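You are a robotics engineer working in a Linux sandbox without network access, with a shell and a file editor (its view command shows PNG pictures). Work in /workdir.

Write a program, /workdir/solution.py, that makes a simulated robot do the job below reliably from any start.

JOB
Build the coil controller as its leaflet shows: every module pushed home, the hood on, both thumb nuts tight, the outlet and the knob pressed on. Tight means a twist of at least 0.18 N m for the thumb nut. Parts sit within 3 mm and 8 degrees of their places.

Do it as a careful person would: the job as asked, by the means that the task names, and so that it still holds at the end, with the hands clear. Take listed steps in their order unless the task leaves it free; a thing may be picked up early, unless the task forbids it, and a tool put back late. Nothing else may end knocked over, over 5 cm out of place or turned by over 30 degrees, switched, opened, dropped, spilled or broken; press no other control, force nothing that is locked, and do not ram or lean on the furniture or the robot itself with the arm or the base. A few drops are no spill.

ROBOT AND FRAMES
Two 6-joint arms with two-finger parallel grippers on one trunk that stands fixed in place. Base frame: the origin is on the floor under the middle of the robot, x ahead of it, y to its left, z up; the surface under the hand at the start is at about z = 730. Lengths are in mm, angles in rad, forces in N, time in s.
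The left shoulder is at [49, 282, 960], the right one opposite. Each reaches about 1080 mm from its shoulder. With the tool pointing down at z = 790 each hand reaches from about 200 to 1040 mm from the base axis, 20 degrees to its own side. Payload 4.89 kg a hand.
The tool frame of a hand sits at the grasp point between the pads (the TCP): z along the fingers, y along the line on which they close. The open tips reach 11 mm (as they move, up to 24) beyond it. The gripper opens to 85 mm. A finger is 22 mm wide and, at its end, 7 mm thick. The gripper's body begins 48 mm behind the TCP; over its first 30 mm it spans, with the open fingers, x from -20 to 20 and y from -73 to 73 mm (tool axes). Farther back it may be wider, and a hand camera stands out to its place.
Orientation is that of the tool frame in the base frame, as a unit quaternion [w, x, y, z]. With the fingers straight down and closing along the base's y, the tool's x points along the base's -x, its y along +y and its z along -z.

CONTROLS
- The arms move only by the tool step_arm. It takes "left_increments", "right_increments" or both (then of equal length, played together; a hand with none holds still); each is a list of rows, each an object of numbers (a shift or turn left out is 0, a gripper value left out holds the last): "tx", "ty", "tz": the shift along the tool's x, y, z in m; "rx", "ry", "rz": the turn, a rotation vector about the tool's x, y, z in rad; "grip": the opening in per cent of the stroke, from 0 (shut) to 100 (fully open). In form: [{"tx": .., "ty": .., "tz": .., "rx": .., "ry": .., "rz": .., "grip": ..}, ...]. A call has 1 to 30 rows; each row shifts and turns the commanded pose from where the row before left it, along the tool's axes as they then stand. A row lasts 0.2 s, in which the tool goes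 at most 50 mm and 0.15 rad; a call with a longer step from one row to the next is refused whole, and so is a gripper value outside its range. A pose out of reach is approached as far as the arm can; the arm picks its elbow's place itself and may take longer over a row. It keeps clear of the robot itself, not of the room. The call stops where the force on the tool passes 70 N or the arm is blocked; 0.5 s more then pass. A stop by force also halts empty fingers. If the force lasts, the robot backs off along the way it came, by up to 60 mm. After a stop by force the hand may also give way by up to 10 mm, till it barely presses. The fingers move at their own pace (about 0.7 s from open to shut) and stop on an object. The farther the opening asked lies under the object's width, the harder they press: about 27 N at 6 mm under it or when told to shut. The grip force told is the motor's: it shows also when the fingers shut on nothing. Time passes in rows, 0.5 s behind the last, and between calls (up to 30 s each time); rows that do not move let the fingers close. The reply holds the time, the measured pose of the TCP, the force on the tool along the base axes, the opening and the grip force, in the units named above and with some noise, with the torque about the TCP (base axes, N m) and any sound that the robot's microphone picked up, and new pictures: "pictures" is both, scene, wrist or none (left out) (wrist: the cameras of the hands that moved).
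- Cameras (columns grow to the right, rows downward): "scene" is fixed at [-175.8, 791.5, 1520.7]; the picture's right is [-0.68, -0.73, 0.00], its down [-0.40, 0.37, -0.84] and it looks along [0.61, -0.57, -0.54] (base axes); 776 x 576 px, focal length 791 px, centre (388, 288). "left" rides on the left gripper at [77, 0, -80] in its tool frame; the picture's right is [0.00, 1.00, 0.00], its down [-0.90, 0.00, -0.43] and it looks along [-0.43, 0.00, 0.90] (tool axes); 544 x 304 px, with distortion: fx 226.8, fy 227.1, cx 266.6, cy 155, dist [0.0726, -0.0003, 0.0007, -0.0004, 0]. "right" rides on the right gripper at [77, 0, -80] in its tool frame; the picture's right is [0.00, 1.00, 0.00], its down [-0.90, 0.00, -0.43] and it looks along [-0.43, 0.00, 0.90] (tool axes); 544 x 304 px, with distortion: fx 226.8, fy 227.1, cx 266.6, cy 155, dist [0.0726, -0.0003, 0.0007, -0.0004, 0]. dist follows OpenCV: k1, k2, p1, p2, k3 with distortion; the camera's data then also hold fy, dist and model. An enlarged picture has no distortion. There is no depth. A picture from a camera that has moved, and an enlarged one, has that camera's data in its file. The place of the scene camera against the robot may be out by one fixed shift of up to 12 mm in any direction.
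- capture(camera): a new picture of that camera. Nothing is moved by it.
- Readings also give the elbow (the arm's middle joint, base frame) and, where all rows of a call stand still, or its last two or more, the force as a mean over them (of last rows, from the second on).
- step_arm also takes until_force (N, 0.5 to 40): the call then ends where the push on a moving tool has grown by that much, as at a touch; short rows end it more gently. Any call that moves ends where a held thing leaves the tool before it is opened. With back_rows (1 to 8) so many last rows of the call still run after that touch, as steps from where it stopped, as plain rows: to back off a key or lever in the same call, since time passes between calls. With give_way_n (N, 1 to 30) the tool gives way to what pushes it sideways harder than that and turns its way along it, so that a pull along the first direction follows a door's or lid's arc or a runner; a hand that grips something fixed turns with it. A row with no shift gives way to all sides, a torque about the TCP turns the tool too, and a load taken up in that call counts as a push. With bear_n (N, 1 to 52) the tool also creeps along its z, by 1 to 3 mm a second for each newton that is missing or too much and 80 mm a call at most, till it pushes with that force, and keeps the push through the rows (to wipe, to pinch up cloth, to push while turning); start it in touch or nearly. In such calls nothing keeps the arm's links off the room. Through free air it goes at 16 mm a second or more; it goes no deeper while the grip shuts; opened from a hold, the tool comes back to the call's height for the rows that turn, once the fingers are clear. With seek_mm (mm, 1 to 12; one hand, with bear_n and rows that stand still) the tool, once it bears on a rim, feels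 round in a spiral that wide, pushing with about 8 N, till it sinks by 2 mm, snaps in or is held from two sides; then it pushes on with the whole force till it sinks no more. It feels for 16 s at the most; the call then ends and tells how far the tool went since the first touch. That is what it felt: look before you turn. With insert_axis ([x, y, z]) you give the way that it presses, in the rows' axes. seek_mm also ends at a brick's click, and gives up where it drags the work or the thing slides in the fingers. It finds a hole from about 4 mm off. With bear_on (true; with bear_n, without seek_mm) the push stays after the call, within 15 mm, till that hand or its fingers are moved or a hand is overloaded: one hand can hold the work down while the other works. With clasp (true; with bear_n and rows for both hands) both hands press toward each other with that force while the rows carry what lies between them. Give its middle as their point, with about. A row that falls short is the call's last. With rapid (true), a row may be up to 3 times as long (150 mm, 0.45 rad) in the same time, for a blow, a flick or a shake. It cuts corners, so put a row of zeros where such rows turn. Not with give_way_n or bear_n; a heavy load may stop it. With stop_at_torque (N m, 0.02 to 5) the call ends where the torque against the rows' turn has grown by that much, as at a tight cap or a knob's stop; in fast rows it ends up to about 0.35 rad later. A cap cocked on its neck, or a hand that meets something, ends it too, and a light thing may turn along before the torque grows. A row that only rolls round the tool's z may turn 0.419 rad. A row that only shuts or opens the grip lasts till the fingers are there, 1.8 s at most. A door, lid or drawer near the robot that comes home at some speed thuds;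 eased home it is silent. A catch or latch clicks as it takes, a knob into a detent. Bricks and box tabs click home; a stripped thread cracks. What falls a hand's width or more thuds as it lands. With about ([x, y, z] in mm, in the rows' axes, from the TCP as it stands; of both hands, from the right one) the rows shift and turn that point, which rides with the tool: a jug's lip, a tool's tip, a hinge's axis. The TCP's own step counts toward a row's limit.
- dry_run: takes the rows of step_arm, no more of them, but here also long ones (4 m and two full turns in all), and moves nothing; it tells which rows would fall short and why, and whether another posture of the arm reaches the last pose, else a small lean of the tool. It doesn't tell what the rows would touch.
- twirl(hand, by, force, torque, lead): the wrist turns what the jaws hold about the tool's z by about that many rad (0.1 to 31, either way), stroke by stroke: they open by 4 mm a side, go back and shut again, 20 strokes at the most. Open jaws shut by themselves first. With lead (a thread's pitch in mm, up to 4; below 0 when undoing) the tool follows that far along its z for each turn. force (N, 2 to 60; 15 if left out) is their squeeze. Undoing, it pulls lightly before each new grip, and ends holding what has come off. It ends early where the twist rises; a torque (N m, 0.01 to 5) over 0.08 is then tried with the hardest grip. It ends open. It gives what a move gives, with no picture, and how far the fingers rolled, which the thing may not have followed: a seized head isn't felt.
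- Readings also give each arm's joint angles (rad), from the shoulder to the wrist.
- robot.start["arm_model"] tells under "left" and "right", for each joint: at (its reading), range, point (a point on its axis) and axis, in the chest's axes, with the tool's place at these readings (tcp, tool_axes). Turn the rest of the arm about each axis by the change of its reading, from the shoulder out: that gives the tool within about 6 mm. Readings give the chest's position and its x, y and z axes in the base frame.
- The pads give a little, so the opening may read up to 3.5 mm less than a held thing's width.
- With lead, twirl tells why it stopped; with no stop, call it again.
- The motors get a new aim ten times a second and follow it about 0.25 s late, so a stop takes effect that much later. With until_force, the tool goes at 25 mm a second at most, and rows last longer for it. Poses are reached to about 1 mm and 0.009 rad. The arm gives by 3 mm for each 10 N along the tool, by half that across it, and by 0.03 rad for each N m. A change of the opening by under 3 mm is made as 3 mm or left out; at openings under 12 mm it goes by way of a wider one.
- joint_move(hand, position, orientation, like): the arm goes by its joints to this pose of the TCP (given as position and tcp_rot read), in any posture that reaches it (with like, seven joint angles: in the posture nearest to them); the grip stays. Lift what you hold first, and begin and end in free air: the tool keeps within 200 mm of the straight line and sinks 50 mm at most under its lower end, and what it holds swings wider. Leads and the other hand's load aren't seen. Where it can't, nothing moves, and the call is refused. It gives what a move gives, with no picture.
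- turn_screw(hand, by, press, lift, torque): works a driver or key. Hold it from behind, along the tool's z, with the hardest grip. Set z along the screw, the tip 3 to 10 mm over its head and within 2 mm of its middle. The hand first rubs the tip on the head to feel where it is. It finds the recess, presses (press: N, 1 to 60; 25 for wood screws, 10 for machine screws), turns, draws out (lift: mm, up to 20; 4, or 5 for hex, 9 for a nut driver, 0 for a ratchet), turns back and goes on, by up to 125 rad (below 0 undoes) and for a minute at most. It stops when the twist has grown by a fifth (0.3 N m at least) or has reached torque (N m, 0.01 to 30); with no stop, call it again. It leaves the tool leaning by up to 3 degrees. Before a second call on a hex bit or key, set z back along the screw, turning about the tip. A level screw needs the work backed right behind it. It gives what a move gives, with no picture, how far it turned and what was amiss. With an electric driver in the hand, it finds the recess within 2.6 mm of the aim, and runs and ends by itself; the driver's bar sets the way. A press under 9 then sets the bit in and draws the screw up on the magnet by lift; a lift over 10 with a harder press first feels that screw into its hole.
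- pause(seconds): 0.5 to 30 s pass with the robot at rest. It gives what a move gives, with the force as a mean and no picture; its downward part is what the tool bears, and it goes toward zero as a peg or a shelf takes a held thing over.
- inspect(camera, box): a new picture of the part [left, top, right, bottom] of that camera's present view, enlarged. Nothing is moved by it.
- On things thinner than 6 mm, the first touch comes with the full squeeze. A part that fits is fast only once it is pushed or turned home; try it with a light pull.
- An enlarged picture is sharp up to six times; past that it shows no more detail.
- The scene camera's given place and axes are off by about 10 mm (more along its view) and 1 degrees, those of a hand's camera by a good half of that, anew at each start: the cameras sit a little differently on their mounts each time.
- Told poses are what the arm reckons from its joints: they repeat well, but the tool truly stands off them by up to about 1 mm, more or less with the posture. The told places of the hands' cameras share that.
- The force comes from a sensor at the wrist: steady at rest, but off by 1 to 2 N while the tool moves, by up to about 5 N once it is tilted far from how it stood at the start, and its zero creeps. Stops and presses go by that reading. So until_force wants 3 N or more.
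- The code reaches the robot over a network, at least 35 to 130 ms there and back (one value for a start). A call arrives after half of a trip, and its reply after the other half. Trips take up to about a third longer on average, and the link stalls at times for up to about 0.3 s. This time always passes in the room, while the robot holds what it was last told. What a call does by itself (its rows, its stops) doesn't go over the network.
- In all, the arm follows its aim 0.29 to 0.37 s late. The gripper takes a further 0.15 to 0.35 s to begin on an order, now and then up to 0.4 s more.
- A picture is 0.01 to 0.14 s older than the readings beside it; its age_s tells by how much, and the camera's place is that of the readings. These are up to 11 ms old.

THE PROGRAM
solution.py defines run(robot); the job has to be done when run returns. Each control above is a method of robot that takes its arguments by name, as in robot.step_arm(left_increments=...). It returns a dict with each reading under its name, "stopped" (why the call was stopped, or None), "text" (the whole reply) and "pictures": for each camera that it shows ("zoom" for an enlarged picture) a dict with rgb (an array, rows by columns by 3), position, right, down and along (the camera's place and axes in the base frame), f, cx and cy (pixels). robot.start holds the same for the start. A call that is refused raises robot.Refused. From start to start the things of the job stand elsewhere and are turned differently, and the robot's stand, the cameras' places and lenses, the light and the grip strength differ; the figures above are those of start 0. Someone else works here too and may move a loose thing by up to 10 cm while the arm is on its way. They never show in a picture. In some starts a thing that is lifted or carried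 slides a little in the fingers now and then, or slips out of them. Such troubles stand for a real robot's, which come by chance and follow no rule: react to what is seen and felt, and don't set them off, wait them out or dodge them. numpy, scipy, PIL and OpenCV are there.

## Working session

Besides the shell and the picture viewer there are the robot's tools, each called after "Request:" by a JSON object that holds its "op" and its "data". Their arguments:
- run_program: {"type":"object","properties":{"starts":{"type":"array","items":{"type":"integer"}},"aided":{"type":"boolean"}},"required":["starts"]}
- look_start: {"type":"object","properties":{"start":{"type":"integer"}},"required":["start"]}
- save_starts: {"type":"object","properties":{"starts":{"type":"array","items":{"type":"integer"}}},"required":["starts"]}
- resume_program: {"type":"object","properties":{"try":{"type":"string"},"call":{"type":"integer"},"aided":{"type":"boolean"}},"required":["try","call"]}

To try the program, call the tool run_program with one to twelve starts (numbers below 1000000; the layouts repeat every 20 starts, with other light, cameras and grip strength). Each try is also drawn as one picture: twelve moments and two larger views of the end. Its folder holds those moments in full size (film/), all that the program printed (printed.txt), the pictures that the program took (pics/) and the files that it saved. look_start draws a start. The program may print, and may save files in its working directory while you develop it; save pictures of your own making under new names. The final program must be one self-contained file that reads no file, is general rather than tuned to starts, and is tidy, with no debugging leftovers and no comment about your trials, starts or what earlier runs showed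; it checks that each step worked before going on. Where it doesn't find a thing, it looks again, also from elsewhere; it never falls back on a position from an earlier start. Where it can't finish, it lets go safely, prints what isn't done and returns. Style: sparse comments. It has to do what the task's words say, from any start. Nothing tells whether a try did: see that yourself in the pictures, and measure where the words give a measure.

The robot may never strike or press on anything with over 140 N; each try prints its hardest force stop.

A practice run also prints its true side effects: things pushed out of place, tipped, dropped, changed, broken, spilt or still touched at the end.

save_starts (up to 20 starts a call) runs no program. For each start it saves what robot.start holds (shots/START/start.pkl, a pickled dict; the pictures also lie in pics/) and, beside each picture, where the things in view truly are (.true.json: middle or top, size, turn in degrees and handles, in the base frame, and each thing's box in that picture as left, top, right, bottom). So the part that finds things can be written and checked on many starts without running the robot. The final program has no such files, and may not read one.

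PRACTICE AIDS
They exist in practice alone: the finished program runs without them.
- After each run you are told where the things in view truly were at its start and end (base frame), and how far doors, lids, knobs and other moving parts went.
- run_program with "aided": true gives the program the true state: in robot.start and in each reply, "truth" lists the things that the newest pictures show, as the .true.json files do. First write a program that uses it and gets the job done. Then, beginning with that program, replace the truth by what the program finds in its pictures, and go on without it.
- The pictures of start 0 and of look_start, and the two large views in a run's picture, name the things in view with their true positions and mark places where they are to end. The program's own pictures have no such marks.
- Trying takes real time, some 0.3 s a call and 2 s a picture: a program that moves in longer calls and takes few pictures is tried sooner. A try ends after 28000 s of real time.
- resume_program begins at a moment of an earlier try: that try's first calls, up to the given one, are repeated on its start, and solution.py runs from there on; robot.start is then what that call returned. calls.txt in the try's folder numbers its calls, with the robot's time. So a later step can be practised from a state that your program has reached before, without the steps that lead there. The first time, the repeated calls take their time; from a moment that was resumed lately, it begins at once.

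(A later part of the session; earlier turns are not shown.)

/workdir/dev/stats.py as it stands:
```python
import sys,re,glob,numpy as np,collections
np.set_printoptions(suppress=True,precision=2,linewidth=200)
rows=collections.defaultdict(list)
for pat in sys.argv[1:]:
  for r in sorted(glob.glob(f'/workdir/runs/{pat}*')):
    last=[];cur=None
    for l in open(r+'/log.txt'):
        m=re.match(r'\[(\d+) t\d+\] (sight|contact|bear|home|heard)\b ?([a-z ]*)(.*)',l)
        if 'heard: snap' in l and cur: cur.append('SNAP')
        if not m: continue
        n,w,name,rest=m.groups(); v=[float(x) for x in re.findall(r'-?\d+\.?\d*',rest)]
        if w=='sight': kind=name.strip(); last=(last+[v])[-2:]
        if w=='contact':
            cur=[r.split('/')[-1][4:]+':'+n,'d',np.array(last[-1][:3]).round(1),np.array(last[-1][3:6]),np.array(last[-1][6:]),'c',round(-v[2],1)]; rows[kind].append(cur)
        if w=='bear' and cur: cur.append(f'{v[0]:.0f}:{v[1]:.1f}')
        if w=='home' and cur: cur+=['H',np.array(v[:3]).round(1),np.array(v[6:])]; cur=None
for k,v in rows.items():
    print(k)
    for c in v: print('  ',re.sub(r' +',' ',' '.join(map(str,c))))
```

View /workdir/runs/016_start51/film.png

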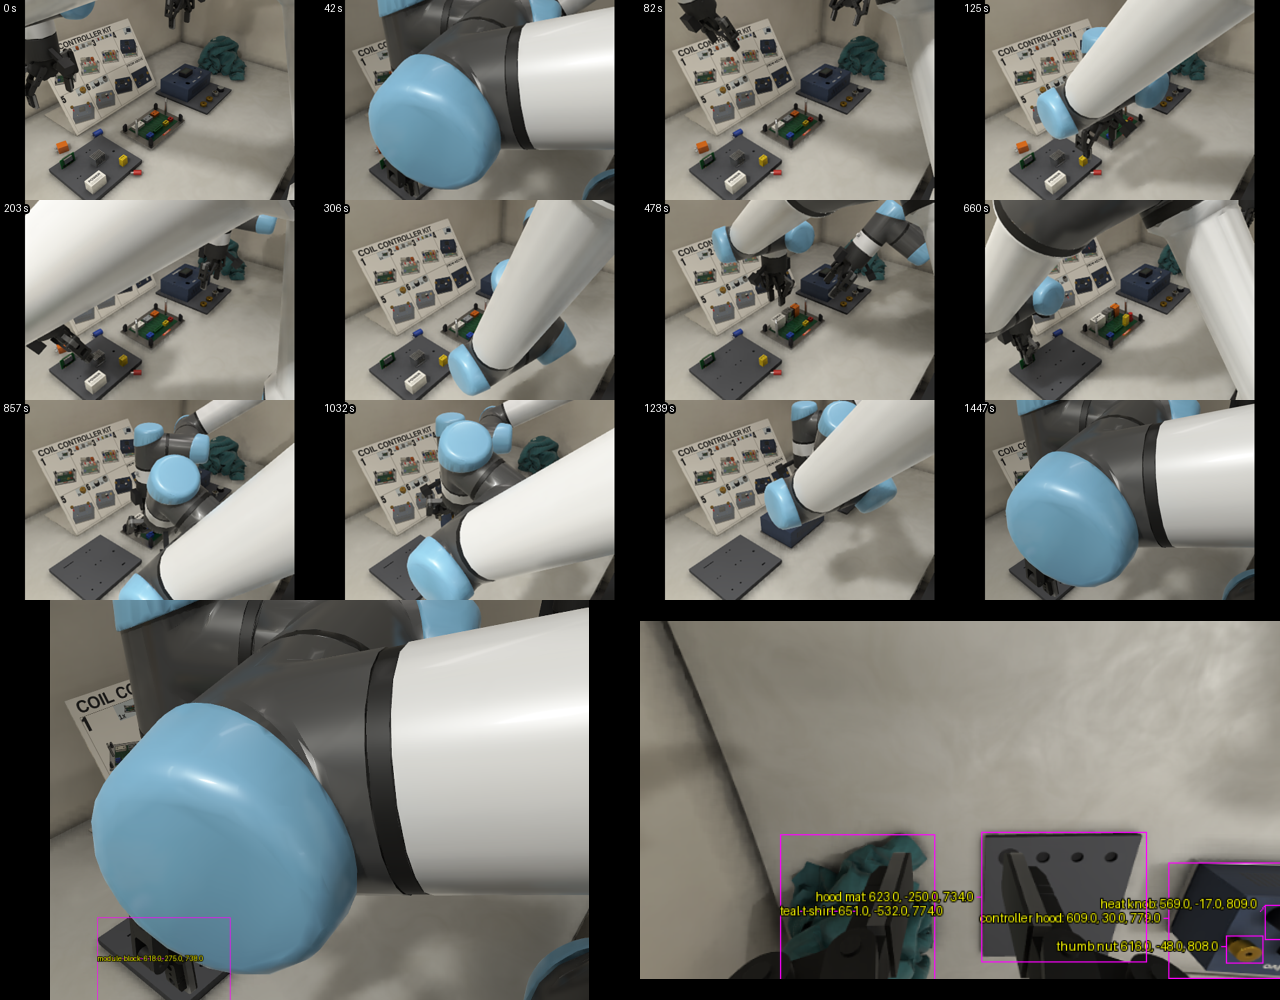

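```bash
cd /workdir && cat dev/l.sh && bash dev/l.sh runs/016_start43 | cut -c1-170 | head -150; python3 dev/stats.py 016
```

```text
#!/bin/bash
cut -c1-260 /workdir/runs/$1/log.txt | grep -v "~ step_arm \['stopped in row [0-9]* (.* hand): FORCE'\]" | sed 's/array//g; s/  */ /g'
relay
   start40:134 d [0.2 0. 0.1] [ 0. -0.01 -0. ] [0.75 0.7 ] c 9.4 14:7.1 SNAP 26:0.4 H [-0. -0. -0.7] [0.87 0.63]
   start42:130 d [-0.1 -0. -0.2] [ 0. -0. 0.] [0.78 0.75] c 8.2 14:6.6 SNAP 26:0.4 H [-0.2 0.1 -0.8] [0.89 0.69]
   start43:130 d [-0. 0.1 -0.3] [ 0. -0. -0.01] [0.76 0.73] c 9.6 14:7.6 SNAP 26:0.2 H [-0.2 0.1 -0.7] [0.88 0.61]
   start44:131 d [-0. 0. 0.] [-0. -0. -0.01] [0.75 0.74] c 9.4 14:7.2 SNAP 26:0.5 H [-0.3 0. 0.2] [0.83 0.51]
   start45:157 d [-0.4 0.1 0. ] [ 0. 0.01 -0. ] [0.72 0.74] c 7.9 14:4.0 SNAP 26:-0.1 H [-0.2 0.3 -0.7] [0.85 0.62]
   start46:167 d [ 0.4 -0.5 -0. ] [-0. -0. 0.] [0.73 0.77] c 7.7 14:4.4 SNAP 26:0.2 H [ 0.1 -0.2 -0.5] [0.81 0.64]
   start47:180 d [ 0.1 0.1 -0.3] [ 0. 0. -0.] [0.68 0.77] c 9.5 14:5.7 SNAP 26:0.5 H [ 0. 0.1 -0.7] [0.73 0.69]
   start48:135 d [ 0. -0.1 -0.2] [-0. 0.01 -0.01] [0.78 0.69] c 9.7 14:7.2 SNAP 26:0.3 H [-0.2 0. -0.8] [0.88 0.64]
   start49:147 d [-0. 0.3 -0.4] [0. 0.01 0. ] [0.71 0.77] c 9.3 14:7.0 SNAP 26:0.5 H [ 0.2 0. -0.8] [0.73 0.69]
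   start50:133 d [-0.1 0.3 -0.6] [0. 0.01 0. ] [0.83 0.69] c 9.5 14:5.0 SNAP 26:0.5 H [ 0.1 0. -0.8] [0.9 0.65]
   start51:147 d [-0. 0.2 -0.1] [ 0. -0. -0.] [0.78 0.8 ] c 8.9 14:4.5 SNAP 26:0.2 H [-0. -0. -0.8] [0.75 0.71]
   start59:166 d [ 0.1 0.2 -0.1] [ 0. -0. -0.] [0.78 0.81] c 8.2 14:4.5 SNAP 26:0.2 H [-0.2 0.2 -0.4] [0.84 0.67]
heat sink
   start40:165 d [-0. 0.3 0.2] [ 0.01 -0.01 0. ] [0.9 0.71] c 1.1 14:0.8 SNAP 26:-1.9 H [-0.1 0.3 -0.2] [0.81 0.73]
   start42:161 d [0.3 0.4 0.2] [ 0.01 -0.01 0. ] [0.89 0.79] c 0.9 14:0.6 SNAP 26:-0.9 H [-0.2 0.3 -0.2] [0.85 0.84]
   start43:524 d [-0.2 -0.1 0.2] [-0. -0.01 0. ] [0.9 0.78] c 6.4 14:1.1 SNAP 26:-0.1 H [-0. 0.2 0. ] [0.92 0.81]
   start44:192 d [-0.6 0.2 0.6] [ 0.01 -0.01 0.01] [0.9 0.71] c 6.5 SNAP 14:-0.6 H [ 0.2 0.3 -0.3] [0.9 0.76]
   start45:254 d [0.2 0.2 0.6] [ 0.01 -0. 0. ] [0.88 0.69] c 0.9 14:0.6 SNAP 26:-1.5 H [-0.2 0.2 -0.1] [0.89 0.74]
   start46:199 d [0.4 0.3 0. ] [ 0. -0.01 0. ] [0.9 0.71] c 0.9 14:0.7 SNAP 26:-1.3 H [-0.1 0.3 -0.2] [0.86 0.8 ]
   start47:208 d [0.6 0.3 0.2] [ 0. -0.01 0. ] [0.9 0.69] c 2.2 SNAP 14:-0.5 H [ 0.1 0.2 -0.2] [0.87 0.8 ]
   start48:197 d [ 0.1 -0.2 -0. ] [-0. -0. -0.] [0.9 0.77] c 0.9 14:0.7 SNAP 26:-0.2 H [0. 0.2 0. ] [0.9 0.8]
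   start49:176 d [-0. 0.2 -0.1] [-0. 0. -0.] [0.88 0.79] c 1.5 14:1.1 SNAP 26:-0.0 H [-0. 0.2 -0.2] [0.88 0.79]
   start50:180 d [ 0.8 -0.3 0.4] [-0.01 0.01 -0. ] [0.92 0.8 ] c 1.2 14:1.0 SNAP 26:-0.6 H [-0.2 0. 0.1] [0.93 0.83]
   start51:175 d [0.2 0.2 0.3] [ 0.01 -0.02 0. ] [0.88 0.77] c 6.5 14:0.5 SNAP 26:-2.3 H [-0.1 0.2 -0.1] [0.86 0.83]
   start59:238 d [-0. -0. -0.2] [-0. 0. -0.] [0.92 0.81] c 1.6 14:1.4 SNAP 26:0.2 H [ 0.2 0.3 -0.1] [0.92 0.83]
power module
   start40:193 d [-0.3 -0.4 0.2] [-0. 0. 0.] [0.8 0.58] c 6.9 14:1.3 SNAP 26:-0.3 H [ 0.6 0.2 -0.6] [0.79 0.62]
   start42:206 d [ 0.7 -0.1 0.3] [-0. -0.01 -0.01] [0.79 0.58] c 8.4 14:6.3 SNAP 26:-0.3 H [ 0.5 -0.1 0.4] [0.69 0.48]
   start43:555 d [-0.6 -0.2 0.3] [-0. 0.02 -0.01] [0.76 0.62] c 8.9 14:4.7 SNAP 26:0.1 H [ 0.7 -0.1 -0.6] [0.88 0.63]
   start44:222 d [-0.5 -0.1 0. ] [-0. 0.02 -0.01] [0.73 0.65] c 8.7 14:4.6 SNAP 26:0.2 H [ 0.5 -0. -0.7] [0.83 0.59]
   start45:301 d [-0.2 0.2 0.8] [-0. -0.02 -0.01] [0.67 0.46] c 7.3 14:4.2 SNAP 26:-0.7 H [0.6 0.1 0.3] [0.76 0.44]
   start46:230 d [-0. -0.1 -0.1] [0. 0.01 0.01] [0.78 0.67] c 7.4 14:4.1 SNAP 26:-0.1 H [ 0.6 0.1 -0.7] [0.84 0.69]
   start47:238 d [-0.1 0.1 -0.4] [ 0. 0.01 -0.01] [0.78 0.58] c 9.8 14:5.4 SNAP 26:0.6 H [ 0.9 -0.1 -0.8] [0.87 0.64]
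   start48:229 d [-0.8 0.2 0.3] [ 0. 0.03 -0. ] [0.75 0.6 ] c 9.1 14:4.0 SNAP 26:-0.0 H [ 0.9 -0.2 -0.7] [0.88 0.59]
   start49:207 d [-0.9 0.2 0.3] [ 0. 0.03 -0.01] [0.78 0.57] c 8.7 14:4.4 SNAP 26:0.0 H [ 0.7 -0. -0.7] [0.86 0.59]
   start50:213 d [-0.2 0.2 -0.4] [ 0.01 -0.01 0. ] [0.83 0.6 ] c 8.8 14:4.3 SNAP 26:-0.0 H [ 0.7 0.1 -0.5] [0.88 0.68]
   start51:219 d [-0.6 -0.2 0.2] [-0. 0.01 0.02] [0.79 0.69] c 8.0 14:4.0 SNAP 26:-0.1 H [ 0.9 -0.2 -0.5] [0.9 0.63]
   start59:269 d [-0.5 -0. 0.2] [-0. 0.02 0. ] [0.82 0.71] c 8.6 14:4.4 SNAP 26:0.0 H [ 0.8 -0.2 -0.6] [0.85 0.65]
fuse
   start40:256 d [ 0.4 -0.3 -0.1] [-0. -0.02 0. ] [0.59 0.74] c 7.7 SNAP 14:-0.2 H [ 0. 0.1 -0.3] [0.61 0.66]
   start42:269 d [-0.3 -0.2 -0.1] [ 0. -0. -0.] [0.74 0.77] c 7.0 SNAP 14:-0.4 H [-0.1 0.1 -0.4] [0.69 0.71]
   start43:618 d [-0.4 -0. -0.1] [ 0.01 0.01 -0. ] [0.6 0.79] c 7.0 SNAP 14:-0.0 H [-0. 0.2 -0.4] [0.67 0.72]
   start44:285 d [ 0. -0.1 0.3] [ 0. -0.01 -0. ] [0.64 0.65] c 6.6 SNAP 14:-0.7 H [-0.4 0. -0.5] [0.73 0.67]
   start45:332 d [-0.5 0.6 -0. ] [0. 0.02 0. ] [0.58 0.57] c 6.7 SNAP 14:-0.6 H [-0.2 -0.1 -0.5] [0.72 0.68]
   start46:293 d [-0.2 -0.2 -0.4] [0. 0.01 0. ] [0.62 0.76] c 8.2 SNAP 14:0.6 H [0.2 0. 0.4] [0.66 0.67]
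   start47:304 d [-0.1 0. -0. ] [0. 0. 0.] [0.63 0.77] c 7.3 SNAP 14:-0.6 H [-0.1 0.1 -0.4] [0.57 0.69]
   start48:291 d [ 0.6 -0.6 -0.1] [-0. -0.01 -0. ] [0.62 0.77] c 6.9 SNAP 14:-0.1 H [ 0.2 0.2 -0.4] [0.66 0.72]
   start49:238 d [-0.2 0.3 -0.1] [ 0. 0.02 -0. ] [0.59 0.61] c 8.7 SNAP 14:-0.5 H [-0.1 -0.1 -0.5] [0.77 0.67]
   start50:275 d [-0. 0.1 -0.1] [0.01 0.01 0. ] [0.66 0.8 ] c 6.8 SNAP 14:-0.3 H [-0.1 0.3 -0.4] [0.68 0.73]
   start51:283 d [ 0.1 -0.2 0.1] [ 0. -0. -0.] [0.62 0.8 ] c 8.2 SNAP 14:-0.3 H [-0.1 0.1 -0.4] [0.66 0.72]
   start59:300 d [-0.1 0.4 0. ] [ 0.01 0. -0. ] [0.76 0.69] c 6.7 SNAP 14:-0.6 H [ 0. 0.1 -0.5] [0.78 0.78]
probe module
   start40:334 d [ 0.4 -0.5 -0. ] [-0.01 -0. -0. ] [0.6 0.77] c 7.9 SNAP 14:0.4 H [ 0.5 0.1 -0.7] [0.68 0.75]
   start42:309 d [-0.4 0. 0.2] [ 0. -0. 0.] [0.69 0.77] c 8.9 SNAP 14:0.3 H [ 0. -0.3 -0.4] [0.87 0.77]
   start43:659 d [ 1. -1.1 0.1] [-0.01 -0.02 0.01] [0.65 0.81] c 6.1 SNAP 14:0.3 H [ 0.1 -0.1 -0.5] [0.75 0.72]
   start44:349 d [-0.1 -0. 0.2] [ 0. -0.01 0. ] [0.7 0.69] c 9.0 SNAP 14:-0.0 H [ 0.2 -0.2 -0.5] [0.84 0.68]
   start45:362 d [-0.2 -0. -0.1] [0. 0. 0.] [0.68 0.73] c 8.0 SNAP 14:0.4 H [-0.1 -0.4 -0.2] [0.89 0.68]
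   start46:323 d [-0.5 -0.4 -0.2] [-0.01 0.02 0. ] [0.73 0.71] c 8.2 SNAP 14:0.3 H [-0. -0.1 -0.5] [0.9 0.74]
   start47:347 d [ 0.3 -0.6 0.2] [-0. -0. 0.] [0.68 0.77] c 7.5 SNAP 14:0.3 H [ 0.2 0.2 -0.8] [0.65 0.78]
   start48:321 d [-0.1 -0. -0.1] [-0. 0. -0.] [0.68 0.69] c 7.5 SNAP 14:0.4 H [-0.3 -0.2 -0.4] [0.9 0.78]
   start49:281 d [-0. -0.1 0.2] [-0. 0. 0.] [0.63 0.83] c 6.0 SNAP 14:0.3 H [ 0.2 -0.1 -0.6] [0.81 0.74]
   start50:321 d [-0.4 -0.2 -0.2] [-0.01 0. 0. ] [0.74 0.71] c 7.9 SNAP 14:0.8 H [ 0.6 -0.3 -0.4] [0.83 0.74]
   start51:312 d [-0.2 -0.5 -0.1] [-0. -0. -0.] [0.71 0.74] c 8.8 SNAP 14:0.2 H [ 0.5 0.1 -0.4] [0.88 0.72]
   start59:343 d [0.1 0.1 0.1] [ 0.01 0.01 -0. ] [0.72 0.76] c 7.4 SNAP 14:0.5 H [ 0.2 0.1 -0.6] [0.73 0.81]
control card
   start40:377 d [0.3 0. 0.1] [ 0. -0. 0.] [0.74 0.78] c 5.9 SNAP 14:-0.2 H [-0.2 0.2 -0.5] [0.59 0.69]
   start42:339 d [-0.4 -0. -0.1] [ 0. -0. 0.] [0.76 0.83] c 8.1 SNAP 14:0.4 H [-0.4 0.3 -0.5] [0.72 0.81]
   start43:688 d [-0.4 -0.2 -0.6] [ 0. -0. 0.01] [0.74 0.75] c 6.8 SNAP 14:0.6 H [-0.1 0.1 -0. ] [0.71 0.73]
   start44:390 d [ 0.4 -0.2 -0.1] [ 0.01 -0. -0. ] [0.78 0.71] c 6.8 SNAP 14:-0.1 H [ 0. 0.2 -0.5] [0.66 0.69]
   start45:389 d [-0.1 0.2 0.2] [-0. 0. 0.] [0.69 0.73] c 7.2 SNAP 14:0.3 H [-0.2 0.5 -0.5] [0.63 0.68]
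   start46:353 d [-0.3 0.3 -0.2] [ 0.01 -0. -0.01] [0.7 0.78] c 6.5 SNAP 14:0.4 H [-0.2 0.6 -0.3] [0.66 0.77]
   start47:390 d [ 0.2 0.2 -0.3] [ 0. 0. -0.] [0.72 0.72] c 6.0 SNAP 14:0.2 H [-0.5 0.4 -0.6] [0.73 0.71]
   start48:351 d [ 0.6 -0.3 -0.3] [-0.01 -0.02 0. ] [0.73 0.72] c 5.8 SNAP 14:0.5 H [-0.2 0.5 -0.3] [0.71 0.75]
   start49:322 d [0. 0.3 0.2] [ 0.02 0. -0. ] [0.72 0.82] c 5.8 SNAP 14:-0.2 H [-0.4 0.1 -0.2] [0.64 0.77]
   start50:351 d [-0.3 -0.1 -0.2] [-0. -0. -0.] [0.76 0.78] c 7.1 SNAP 14:0.4 H [-0.4 0.2 -0.4] [0.76 0.78]
   start51:342 d [ 0. 0.1 -0. ] [0. 0. 0.] [0.77 0.77] c 6.7 SNAP 14:0.5 H [ 0.6 -0.3 -0.4] [0.74 0.78]
   start59:372 d [ 0. -0.2 -0.4] [ 0. -0. -0.] [0.73 0.79] c 6.2 SNAP 14:0.2 H [ 0.2 0.1 -0.6] [0.78 0.78]
capacitor
   start40:439 d [ 0.1 -0.2 0.6] [ 0. -0. 0.] [0.76 0.68] c 9.1 14:6.8 SNAP 26:-5.2 H [-0.7 0. 0.1] [0.8 0.72]
   start42:379 d [ 0.2 -0.3 -0.1] [ 0. -0.01 0. ] [0.87 0.68] c 6.9 SNAP 14:-0.1 H [-0.2 0. 0. ] [0.9 0.73]
   start43:751 d [ 0.4 -0.3 0.1] [ 0. -0.01 -0. ] [0.8 0.68] c 7.8 SNAP 14:-0.1 H [-0.5 0. -0. ] [0.86 0.72]
   start44:420 d [ 0.5 -0.1 0.1] [-0. -0.01 -0. ] [0.67 0.7 ] c 9.4 14:7.5 SNAP 26:-1.0 H [ 0.3 -0. 0.2] [0.61 0.75]
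   start45:452 d [ 0.4 -0.6 0. ] [ 0. -0.01 -0. ] [0.82 0.61] c 9.3 14:6.5 SNAP 26:-3.8 H [-0.3 0.1 0. ] [0.87 0.7 ]
   start46:380 d [-0. 0.2 0.1] [ 0.01 -0.01 0. ] [0.67 0.7 ] c 7.6 SNAP 14:0.2 H [ 0.3 -0. 0.3] [0.67 0.79]
   start47:467 d [ 0.7 -0.3 0.2] [ 0. -0.01 -0. ] [0.82 0.71] c 8.9 14:8.1 26:3.3 SNAP 38:-16.2 H [-0.6 -0. -0.1] [0.89 0.72]
   start48:394 d [ 0.3 -0.2 -0.1] [-0. 0. 0.] [0.77 0.67] c 9.2 14:6.7 SNAP 26:-0.5 H [-0.7 0.1 0.2] [0.81 0.73]
   start49:383 d [-0.1 0. -0.2] [ 0. -0. -0.] [0.78 0.72] c 7.6 SNAP 14:0.0 H [-0.1 -0. -0. ] [0.83 0.76]
   start50:394 d [-0.4 -0.4 0. ] [-0. -0. 0.] [0.83 0.71] c 9.1 14:5.2 SNAP 26:-4.7 H [0. 0. 0.6] [0.89 0.78]
   start51:425 d [ 0.4 -0.6 0.1] [-0. -0.01 0. ] [0.85 0.62] c 8.8 14:4.2 SNAP 26:-3.5 H [-0.6 0.2 0.1] [0.84 0.71]
   start59:402 d [-0.4 0.1 0.2] [0. 0. 0.] [0.79 0.66] c 9.0 14:8.1 26:6.7 SNAP 38:-5.4 H [ 0.2 0. -0.1] [0.78 0.7 ]
hood
   start40:470 d [ 0.3 -0.3 1.1] [-0.01 0. 0. ] [0.53 0.64] c -0.2 14:-0.4 H [ 0.1 -0. -0.3] [0.65 0.58]
   start42:409 d [-0.2 0. 0.2] [ 0. -0. -0.] [0.4 0.67] c -0.1 14:-0.2 H [-0.9 -0.3 0.1] [0.52 0.56]
   start43:779 d [ 0.1 0. -0.2] [0. 0. 0.] [0.37 0.65] c 0.3 14:-0.2 H [-0.4 -0.6 -0.2] [0.63 0.59]
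   start44:451 d [ 0. 0.2 -0.1] [0. 0. 0.] [0.54 0.62] c -0.2 14:-0.2 H [-0.3 -0.2 -0.6] [0.77 0.52]
   start45:483 d [ 0.4 -0.2 0.8] [-0.01 -0. 0. ] [0.43 0.62] c 0.3 14:0.1 H [-0.1 0. -0.2] [0.58 0.52]
   start46:410 d [ 0.1 -0.3 0.2] [ 0. -0. -0.] [0.57 0.66] c 11.7 14:-0.2 H [-0.6 -0.8 -0.4] [0.73 0.57]
   start47:499 d [0.1 0.3 0.1] [0. 0. 0.] [0.57 0.7 ] c -0.2 14:-0.3 H [-0.3 -0.1 -0.6] [0.74 0.61]
   start48:424 d [0.3 0. 0.4] [ 0. -0. -0.] [0.48 0.67] c 11.4 14:-0.2 H [-0.3 -0.4 -0.4] [0.69 0.6 ]
   start49:413 d [0.2 0.1 0. ] [-0. -0. -0.] [0.61 0.67] c -0.7 14:-0.8 H [-0.6 0.3 -0.7] [0.74 0.62]
   start50:425 d [-0.3 0.4 0.4] [-0. -0. -0.] [0.49 0.71] c -0.5 14:-0.5 H [-0.4 0.4 -0.3] [0.73 0.65]
   start51:453 d [-0.2 -0. 0.1] [-0. -0. -0.] [0.4 0.68] c 0.8 14:0.1 H [-0.2 -0.6 -0.3] [0.72 0.62]
   start59:434 d [ 0.2 -0.2 -0.4] [ 0. -0. -0.] [0.46 0.76] c 0.1 14:0.0 H [ 0.2 -0.3 -0.5] [0.74 0.69]
thumb nut
   start40:500 d [-0.1 -0. 0.1] [-0.01 -0. 0. ] [0.79 0.67] c 6.1 5:6.1 H [-0.8 0. 0. ] [0.78 0.74]
   start40:535 d [-0.1 0.2 -0. ] [-0. -0. -0.] [0.79 0.67] c 6.2 5:6.2 H [ 0.2 -0.1 -0. ] [0.8 0.72]
   start42:439 d [ 0.7 -0.1 0.1] [ 0.02 -0.03 -0. ] [0.84 0.59] c 6.4 5:6.4 H [ 0.3 -0.9 0.7] [0.54 0.81]
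   start42:474 d [-0.3 0.1 -0. ] [ 0.01 -0. 0. ] [0.85 0.51] c 11.2 5:6.2 H [ 0.8 -0.8 -0.1] [0.87 0.74]
   start43:987 d [ 0.4 -0.5 -0.2] [-0.02 -0. -0. ] [0.75 0.71] c 6.2 5:6.2 H [-0.1 0.1 0. ] [0.82 0.79]
   start43:1022 d [-0.3 -0.1 0.1] [-0.01 0.01 0. ] [0.82 0.61] c 6.3 5:6.2 H [ 0.9 0. -0.1] [0.86 0.69]
   start44:481 d [ 0.2 -0.1 0.1] [-0.02 -0. -0. ] [0.81 0.6 ] c 11.1 5:6.3 H [-0.2 -0.2 0.5] [0.75 0.73]
   start44:516 d [-0. 0.4 0.2] [ 0.02 -0. 0. ] [0.84 0.58] c 12.4 5:12.2 8:6.0 H [ 0.8 0.3 -0.1] [0.82 0.67]
   start45:533 d [-0.3 0.3 0.3] [ 0.01 0.01 -0. ] [0.79 0.42] c 12.6 5:12.6 8:6.2 H [-1. -1.3 1.2] [0.82 0.76]
   start45:568 d [ 0.5 -0.8 0.1] [-0.02 -0. -0. ] [0.8 0.52] c 6.0 5:6.0 H [ 0.3 -1. 0. ] [0.72 0.57]
   start46:440 d [-0.2 0.2 0.1] [-0. -0. -0.] [0.84 0.68] c 6.2 5:6.2 H [-0.3 0.3 0.8] [0.79 0.75]
   start46:474 d [ 0.6 -0. 0.2] [ 0. -0. 0.] [0.82 0.64] c 12.2 5:12.2 8:5.9 H [ 1. 0.8 -0.2] [0.82 0.72]
   start47:526 d [ 0.5 -0.3 0.5] [-0.02 0. 0. ] [0.82 0.59] c 11.0 5:6.2 H [ 0.5 0.3 -0.3] [0.74 0.75]
   start47:561 d [-0. 0.1 0.2] [ 0. -0.01 -0. ] [0.81 0.65] c 11.0 5:6.0 H [ 0.8 0.1 -0.2] [0.74 0.76]
   start48:454 d [0.2 0.2 0.3] [ 0.03 -0.01 0. ] [0.82 0.65] c 6.0 5:6.0 H [ 0.3 0.9 -0.2] [0.77 0.79]
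   start48:489 d [-0.2 0.2 0.2] [0. 0.01 0. ] [0.81 0.6 ] c 10.8 5:6.3 H [ 0.8 0.5 -0.1] [0.76 0.71]
   start49:443 d [-0.1 0.2 0.5] [ 0.01 -0. 0. ] [0.77 0.69] c 5.8 5:5.8 H [ 0.2 -0.6 -0.2] [0.74 0.81]
   start49:476 d [-0.5 0.3 0.5] [ 0.01 0.01 -0. ] [0.78 0.41] c 11.4 5:5.9 H [ 0.8 -1. 0.1] [0.82 0.73]
   start50:454 d [ 0.3 -0.8 0.2] [-0.01 -0.04 -0. ] [0.82 0.74] c 6.8 5:6.8 H [ 0.4 -0.4 0.6] [0.77 0.82]
   start50:489 d [ 0.2 -0.2 0.2] [ 0.01 -0. 0. ] [0.85 0.57] c 11.3 5:6.3 H [ 0.8 -1.2 0.1] [0.84 0.8 ]
   start51:483 d [-0.1 0. 0. ] [-0.01 -0. 0. ] [0.82 0.68] c 6.3 5:6.3 H [-0.3 0.1 1. ] [0.82 0.74]
   start51:519 d [-0.3 0.3 -0. ] [ 0.02 0.01 -0. ] [0.83 0.6 ] c 6.3 5:6.3 H [0.6 0.6 0. ] [0.8 0.77]
   start59:464 d [-0.1 -0.2 0.3] [-0.02 0. -0.01] [0.84 0.67] c 6.2 5:6.2 H [-0.5 0. 0.2] [0.85 0.84]
   start59:501 d [ 0.2 0.1 -0.1] [ 0. -0.01 0. ] [0.84 0.77] c 6.0 5:6.0 H [ 0.7 1. -0.3] [0.86 0.79]
outlet
   start40:570 d [ 0.1 -0.3 0.1] [-0. 0. -0.] [0.64 0.65] c 2.6 SNAP 14:0.7 H [ 0.1 -0.1 0.8] [0.85 0.74]
   start42:509 d [-0. 0. 0.2] [-0. -0. 0.] [0.75 0.72] c 1.7 14:1.5 SNAP 26:-1.6 H [ 0.2 -0.1 0.7] [0.85 0.73]
   start43:1057 d [ 0.1 -0.2 0.2] [ 0. -0. 0.] [0.73 0.7 ] c 7.9 14:1.7 SNAP 26:0.3 H [ 0.1 -0.1 0.8] [0.82 0.74]
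   start44:553 d [-0.2 0.1 0.2] [ 0. -0. 0.] [0.71 0.57] c 1.9 14:1.5 SNAP 26:-2.1 H [-0.2 0. 0.5] [0.82 0.7 ]
   start45:613 d [-0.8 -0.7 0.7] [-0.01 -0.02 0. ] [0.74 0.46] c 2.3 14:1.9 SNAP 26:-0.9 H [-1. -0.4 1.1] [0.74 0.67]
   start46:510 d [ 0.2 -0.2 0.4] [-0. -0. 0.] [0.73 0.65] c 1.9 SNAP 14:0.6 H [-0.4 0. 0.6] [0.88 0.75]
   start47:616 d [-0. 0. 0.2] [ 0.01 -0. 0. ] [0.71 0.69] c 1.9 14:1.6 SNAP 26:-2.2 H [-0.6 0.1 0.5] [0.85 0.77]
   start48:524 d [ 0.1 0.1 -0.1] [ 0.01 -0.01 -0. ] [0.73 0.72] c 4.3 SNAP 14:0.6 H [-0.1 -0. 0.5] [0.84 0.75]
   start49:511 d [ 0.4 0.1 -0.1] [-0. 0. -0.] [0.75 0.72] c 1.8 SNAP 14:0.7 H [-0.5 0.1 0.4] [0.8 0.68]
   start50:524 d [-0.5 0.2 -0. ] [ 0. -0. 0.] [0.73 0.74] c 8.1 14:1.9 SNAP 26:-2.0 H [-0. -0. 0.7] [0.88 0.82]
   start51:554 d [0.7 0.4 0.1] [ 0.01 0. -0. ] [0.8 0.76] c 8.1 SNAP 14:0.8 H [ 0.3 -0.1 0.7] [0.86 0.73]
   start59:536 d [ 0.2 -0.2 0.2] [ 0.01 -0.01 0. ] [0.78 0.74] c 1.9 14:1.6 SNAP 26:-2.4 H [-0.3 0. 0.6] [0.9 0.8]
knob
   start40:600 d [-0.2 -0.2 -0.2] [-0.01 0.02 -0. ] [0.8 0.85] c 2.3 14:1.8 SNAP 26:-6.2 H [ 0.4 -0.1 1.2] [0.76 0.81]
   start42:540 d [ 0.2 -0.4 0. ] [-0.01 0.01 -0. ] [0.86 0.81] c 2.2 14:1.7 SNAP 26:-0.5 H [ 0.4 -0. 1.3] [0.82 0.86]
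   start43:1088 d [ 0.1 -0.1 -0.1] [-0. 0. -0.] [0.83 0.74] c 2.6 14:2.3 SNAP 26:1.2 H [ 0.6 -0. 1.3] [0.77 0.84]
   start44:582 d [-0.3 0.4 0.6] [ 0.02 0.02 -0.01] [0.82 0.7 ] c 10.8 14:1.5 SNAP 26:-1.2 H [ 0.7 -0.2 1. ] [0.82 0.7 ]
   start45:644 d [ 0.2 -0.5 -0.5] [ 0.02 0.01 -0. ] [0.77 0.77] c 11.7 SNAP 14:1.1 H [0.6 0. 1. ] [0.77 0.75]
   start46:540 d [ 0. -0.6 0.2] [-0. -0. 0.] [0.89 0.76] c 2.2 14:2.0 SNAP 26:0.7 H [0.5 0.1 1.2] [0.79 0.85]
   start47:647 d [-0.1 -0.1 0.2] [-0. 0.01 0. ] [0.82 0.82] c 11.2 SNAP 14:0.9 H [0.6 0.1 1. ] [0.72 0.85]
   start48:554 d [ 0.2 -0.3 -0. ] [0. 0.01 0. ] [0.84 0.81] c 2.2 14:1.9 SNAP 26:1.0 H [0.7 0.1 1.1] [0.76 0.82]
   start49:541 d [-0.6 -0.3 -0.2] [-0.01 0.01 0. ] [0.79 0.85] c 2.3 SNAP 14:1.1 H [ 0.5 -0.1 1.1] [0.77 0.84]
   start50:555 d [ 0.1 -0.6 -0. ] [-0.01 0. 0. ] [0.87 0.8 ] c 2.5 14:2.2 SNAP 26:-0.5 H [-0.6 -0.1 1.6] [0.78 0.8 ]
   start51:584 d [-0.6 -0.2 -0.1] [-0.01 0.01 0. ] [0.86 0.83] c 3.0 14:2.6 SNAP 26:-1.3 H [ 0.4 -0.2 1.5] [0.79 0.84]
   start59:567 d [-0.5 -0.1 0.3] [-0. 0.01 0. ] [0.84 0.87] c 2.2 14:1.8 SNAP 26:-0.7 H [ 0.6 -0.1 1. ] [0.84 0.82]cut: /workdir/runs/runs/016_start43/log.txt: No such file or directory
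```

```bash
cd /workdir && bash dev/l.sh 016_start43 | awk -F'[ :]' '{print}' | grep -nE "TROUBLE|grasp|examine|pick|took|FITTED|not there|sightings|touched|taken|EXC" | cut -c1-230 | sed -n 12,110p
```

```text
16:[83 t162] examine probe module [487.58 230.9 737.13 0.43 -2.01 -1.98] [0.9 0.82] 1.0 0.99
17:[83 t162] sightings thumb nut [([586., -95., 746.]), ([ 590., -139., 747.])]
18:[87 t173] examine thumb nut [585.15 -94.06 733.91 0.01 0.01 -0. ] [0.89 0.75] 0.85 0.99
19:[87 t173] sightings thumb nut [([ 590., -139., 747.])]
20:[91 t183] examine thumb nut [ 589.24 -139.4 733.67 0.04 -0. -0. ] [0.9 0.74] 0.85 0.98
21:[91 t183] sightings power module [([609., 375., 761.]), ([675., 318., 769.]), ([592., 398., 762.]), ([747., 398., 761.])]
22:[96 t207] examine power module [608.47 375.28 745.74 0.01 -0.01 -1.57] [0.8 0.94] 1.0 0.99
23:[96 t207] sightings heat sink [([669., 317., 763.]), ([745., 409., 762.]), ([594., 242., 763.]), ([747., 240., 763.])]
24:[100 t237] examine heat sink [668.1 317.16 745.68 -0. -0. 1.57] [0.84 0.79] 1.0 1.0
25:[100 t237] sightings knob [([ 597., -235., 749.]), ([ 574., -262., 754.]), ([773., -54., 754.]), ([564., -71., 755.])]
26:[104 t253] examine knob [ 597.67 -235.89 734.29 -0.02 -0.02 0. ] [0.93 0.87] 1.0 0.99
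27:[104 t253] sightings outlet [([ 594., -188., 746.]), ([ 571., -265., 751.]), ([ 565., -202., 751.]), ([544., -91., 751.])]
28:[109 t266] examine outlet [ 593.39 -187.97 742.7 -0.01 0.01 -0.01] [0.9 0.79] 1.0 1.0
29:[111 t270] grasp relay left fit 0.01 [ 0. 0. 37.72 0. 3.14 -0. ] 33.0
30:[114 t275] pick relay 0.45 0.89 0.87
31:[116 t281] took 24.0 [ 0.54 -0.3 -0.13 0. 0. 0. ]
42:[137 t312] FITTED relay
43:[139 t314] grasp heat sink left fit 0.0 [ 0. 0. 39.61 0. 3.14 -0. ] 35.0
44:[143 t326] pick heat sink 0.68 0.79 1.0
45:[145 t331] took 26.0 [-0.08 -0.21 0.53 -0.01 -0. 0. ]
47:[147 t333] TROUBLE the heat sink slipped out of the left hand
48:[151 t337] not there heat sink [668.58 316.92 745.99] 0.23
49:[153 t340] sightings heat sink [([645., 387., 762.]), ([621., 387., 793.])]
50:[157 t349] examine heat sink [638.91 367.3 759.11 0.28 2.08 2.07] [0.83 0.85] 1.0 1.0
51:[157 t349] grasp heat sink left move 9.85 [-3. 14.13 11.5 1.57 0. 0. ] 50.0
52:[160 t357] pick heat sink 0.25 0.86 1.0
53:[162 t362] took 40.8 [ 0.66 0.55 0.03 0. -0. -0. ]
54:[176 t389] examine heat sink [634.06 509.59 742.57 0.28 2.08 2.08] [0.86 0.86] 1.0 1.0
55:[176 t389] grasp heat sink left pass 3.0 [ 0. 12.9 16. 1.21 1.21 -1.21] 43.0
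56:[180 t398] pick heat sink 0.45 0.84 1.0
57:[182 t403] took 34.0 [ 0.55 -0.05 0.66 -0. 0. 0. ]
59:[192 t423] taken over 26.0 16 [0.45 0.04 0.25 0.01 0. 0. ] [0.3, 0.3, 1.8]
61:[198 t436] TROUBLE the heat sink slipped out of the right hand
62:[205 t451] examine heat sink [675.17 72.95 778.6 0.04 1.49 0.05] [0.72 0.27] 1.0 0.96
63:[207 t459] sightings heat sink [([697., 74., 770.]), ([642., -1., 756.]), ([622., 48., 768.])]
64:[211 t469] examine heat sink [676.46 70.89 775.66 -0.05 1.52 -0.05] [0.79 0.27] 1.0 0.97
65:[216 t485] examine heat sink [639.47 10.93 785.47 -3.04 0.09 -0.2 ] [0.19 0.46] 0.92 0.8
66:[220 t497] examine heat sink [621.8 52.53 795.49 1.33 1.39 -1.14] [0.72 0.22] 0.82 0.92
67:[222 t505] sightings heat sink [([649., 26., 769.]), ([694., 70., 768.]), ([622., 77., 768.]), ([625., 46., 768.])]
68:[226 t516] examine heat sink [642.94 24.91 767.69 -0.06 1.56 -0.05] [0.77 0.69] 0.97 0.97
69:[226 t516] grasp heat sink right move 11.61 [-13.61 0. -2. 0. 1.57 -0. ] 35.0
70:[229 t525] pick heat sink 0.9 0.21 0.31
71:[229 t525] TROUBLE the heat sink is no longer where it was
72:[235 t536] examine heat sink [640.23 26.06 785.62 3. 0.02 0.64] [0.74 0.3 ] 0.94 0.72
73:[237 t544] sightings heat sink [([693., 69., 767.]), ([693., 112., 769.]), ([626., 29., 768.])]
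74:[242 t560] examine heat sink [675.88 73.05 776.64 0.06 1.51 0.06] [0.7 0.33] 1.0 0.96
75:[246 t572] examine heat sink [693.43 116.57 752.76 -1.13 1.16 1.28] [0.43 0.42] 1.0 0.21
76:[251 t588] examine heat sink [621.56 44.68 774.54 1.12 1.19 -1.28] [0.85 0.46] 0.94 0.96
77:[253 t596] sightings heat sink [([687., -0., 756.]), ([652., 21., 755.]), ([624., 24., 754.])]
78:[257 t607] examine heat sink [670.17 6.34 783.82 -0.01 1.75 0.01] [0.2 0.64] 1.0 0.93
79:[261 t619] examine heat sink [664.6 25.15 771.95 3.08 0.01 0.1 ] [0.28 0.71] 1.0 0.74
80:[265 t631] examine heat sink [621.11 43.95 770.58 1.13 1.19 -1.28] [0.88 0.45] 0.95 0.97
81:[268 t642] sightings heat sink [([693., 72., 768.]), ([632., 35., 768.]), ([625., 124., 770.])]
82:[272 t653] examine heat sink [676.81 74.23 765.37 0.03 1.51 0.04] [0.68 0.17] 1.0 0.9
83:[277 t669] examine heat sink [630.22 25.95 768.39 -0.09 1.52 -0.08] [0.8 0.23] 0.97 0.95
84:[282 t684] examine heat sink [665.37 135.08 766.1 -2.46 -0.09 1.84] [0.66 0.59] 0.98 0.89
85:[282 t684] grasp heat sink left move 16.48 [-19.83 0. 21.76 0. 1.22 -0. ] 35.0
86:[285 t704] pick heat sink 8.64 0.19 0.38
87:[285 t704] TROUBLE the heat sink is no longer where it was
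88:[292 t721] examine heat sink [647.43 135.97 755.02 0.04 1.45 0.04] [0.79 0.16] 1.0 0.95
89:[294 t728] sightings heat sink [([695., 77., 769.]), ([625., 132., 768.])]
90:[298 t739] examine heat sink [675.17 70.86 772.39 -0.06 1.59 -0.06] [0.6 0.37] 1.0 0.97
91:[302 t752] examine heat sink [628.63 134.47 774.47 0.06 1.59 0.07] [0.43 0.71] 0.76 0.97
92:[304 t759] sightings heat sink [([693., 71., 767.]), ([692., 115., 767.]), ([621., 29., 768.])]
93:[308 t770] examine heat sink [676.89 74.02 763.96 0.05 1.5 0.05] [0.68 0.23] 1.0 0.54
94:[312 t782] examine heat sink [693.94 113.91 774.04 -1.11 1.15 1.29] [0.82 0.12] 1.0 0.95
95:[317 t797] examine heat sink [638.76 23.94 751.89 2.13 -0.09 -2.22] [0.88 0.28] 0.92 0.37
96:[320 t809] sightings heat sink [([686., 161., 756.]), ([635., 140., 767.]), ([651., 162., 768.])]
97:[324 t819] examine heat sink [710.62 139.89 750.95 -1.26 1.05 1.09] [0.8 0.2] 1.0 0.57
98:[328 t831] examine heat sink [622.3 115.83 769.45 -1.11 1.22 1.31] [0.55 0.45] 0.87 0.95
99:[332 t844] examine heat sink [677.66 157.11 765.41 -3.01 -0.12 -0.03] [0.22 0.55] 1.0 0.51
100:[334 t851] sightings heat sink [([224., 90., 747.])]
101:[338 t861] examine heat sink [209.61 91.07 792.97 1.5 1.5 -0.98] [0.58 0.09] 1.0 0.85
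102:[340 t868] sightings heat sink [([777., -51., 754.])]
103:[345 t885] examine heat sink [775.36 -76.94 772.14 -1.3 1.11 1.23] [0.85 0.08] 1.0 0.97
104:[347 t893] sightings heat sink [([225., 188., 746.]), ([588., 218., 747.])]
106:[349 t902] examine failed de)
112:[353 t910] examine heat sink [602.14 215.06 773.63 -3.05 -0.01 0.3 ] [0.5 0.68] 0.8 0.63
113:[355 t918] sightings heat sink [([812., 190., 747.])]
114:[359 t927] examine heat sink [813.12 171.77 745.68 -1.13 1.17 1.1 ] [0.88 0.2 ] 1.0 0.97
115:[362 t936] sightings heat sink [([621., 20., 768.]), ([649., 32., 758.])]
116:[366 t947] examine heat sink [617.65 24.18 766.14 -0.04 1.74 -0.04] [0.77 0.15] 0.87 0.59
117:[370 t959] examine heat sink [646.73 25.37 768.9 -0.08 1.67 -0.08] [0.81 0.45] 0.91 0.95
118:[372 t966] sightings heat sink []
119:[374 t973] sightings heat sink [([555., -75., 755.]), ([236., -81., 747.]), ([224., -56., 748.])]
120:[378 t983] examine heat sink [580.59 -74.85 743.59 2.18 0.12 -2.2 ] [0.86 0.21] 0.98 0.78
121:[382 t993] examine heat sink [205.91 -75.53 749.24 0. 1.54 0. ] [0.74 0.08] 1.0 0.99
122:[386 t1004] examine heat sink [210.69 -41.79 716.78 0.35 -0.09 1. ] [0.14 0.02] 1.0 0.0
123:[388 t1010] sightings heat sink [([769., -59., 757.]), ([712., 0., 746.])]
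124:[392 t1020] examine heat sink [755.66 -59.98 744.61 -0.04 1.48 0.11] [0.78 0.49] 1.0 0.96
125:[396 t1033] examine heat sink [673.83 2.35 765.95 -0.05 1.7 -0.05] [0.78 0.74] 1.0 0.94
126:[396 t1033] grasp heat sink right move 17.02 [-19.61 -3.83 35.02 0.39 1.53 0.39] 35.0
127:[399 t1047] pick heat sink 0.06 0.26 1.0
128:[399 t1047] TROUBLE the heat sink is no longer where it was
130:[409 t1062] examine heat sink [666.8 -3.21 751.73 0.01 1.52 0.01] [0.63 0.31] 1.0 0.7
131:[411 t1069] sightings heat sink [([693., 65., 768.]), ([648., 23., 768.])]
132:[416 t1084] examine heat sink [688.07 55.26 762.91 -1.15 1.11 1.22] [0.59 0.38] 1.0 0.47
133:[421 t1100] examine heat sink [644.88 23.72 754.3 -0.05 1.53 -0.04] [0.81 0.21] 1.0 0.97
134:[423 t1106] sightings heat sink [([626., 19., 768.]), ([648., 18., 768.]), ([712., -1., 755.]), ([710., 20., 756.])]
```

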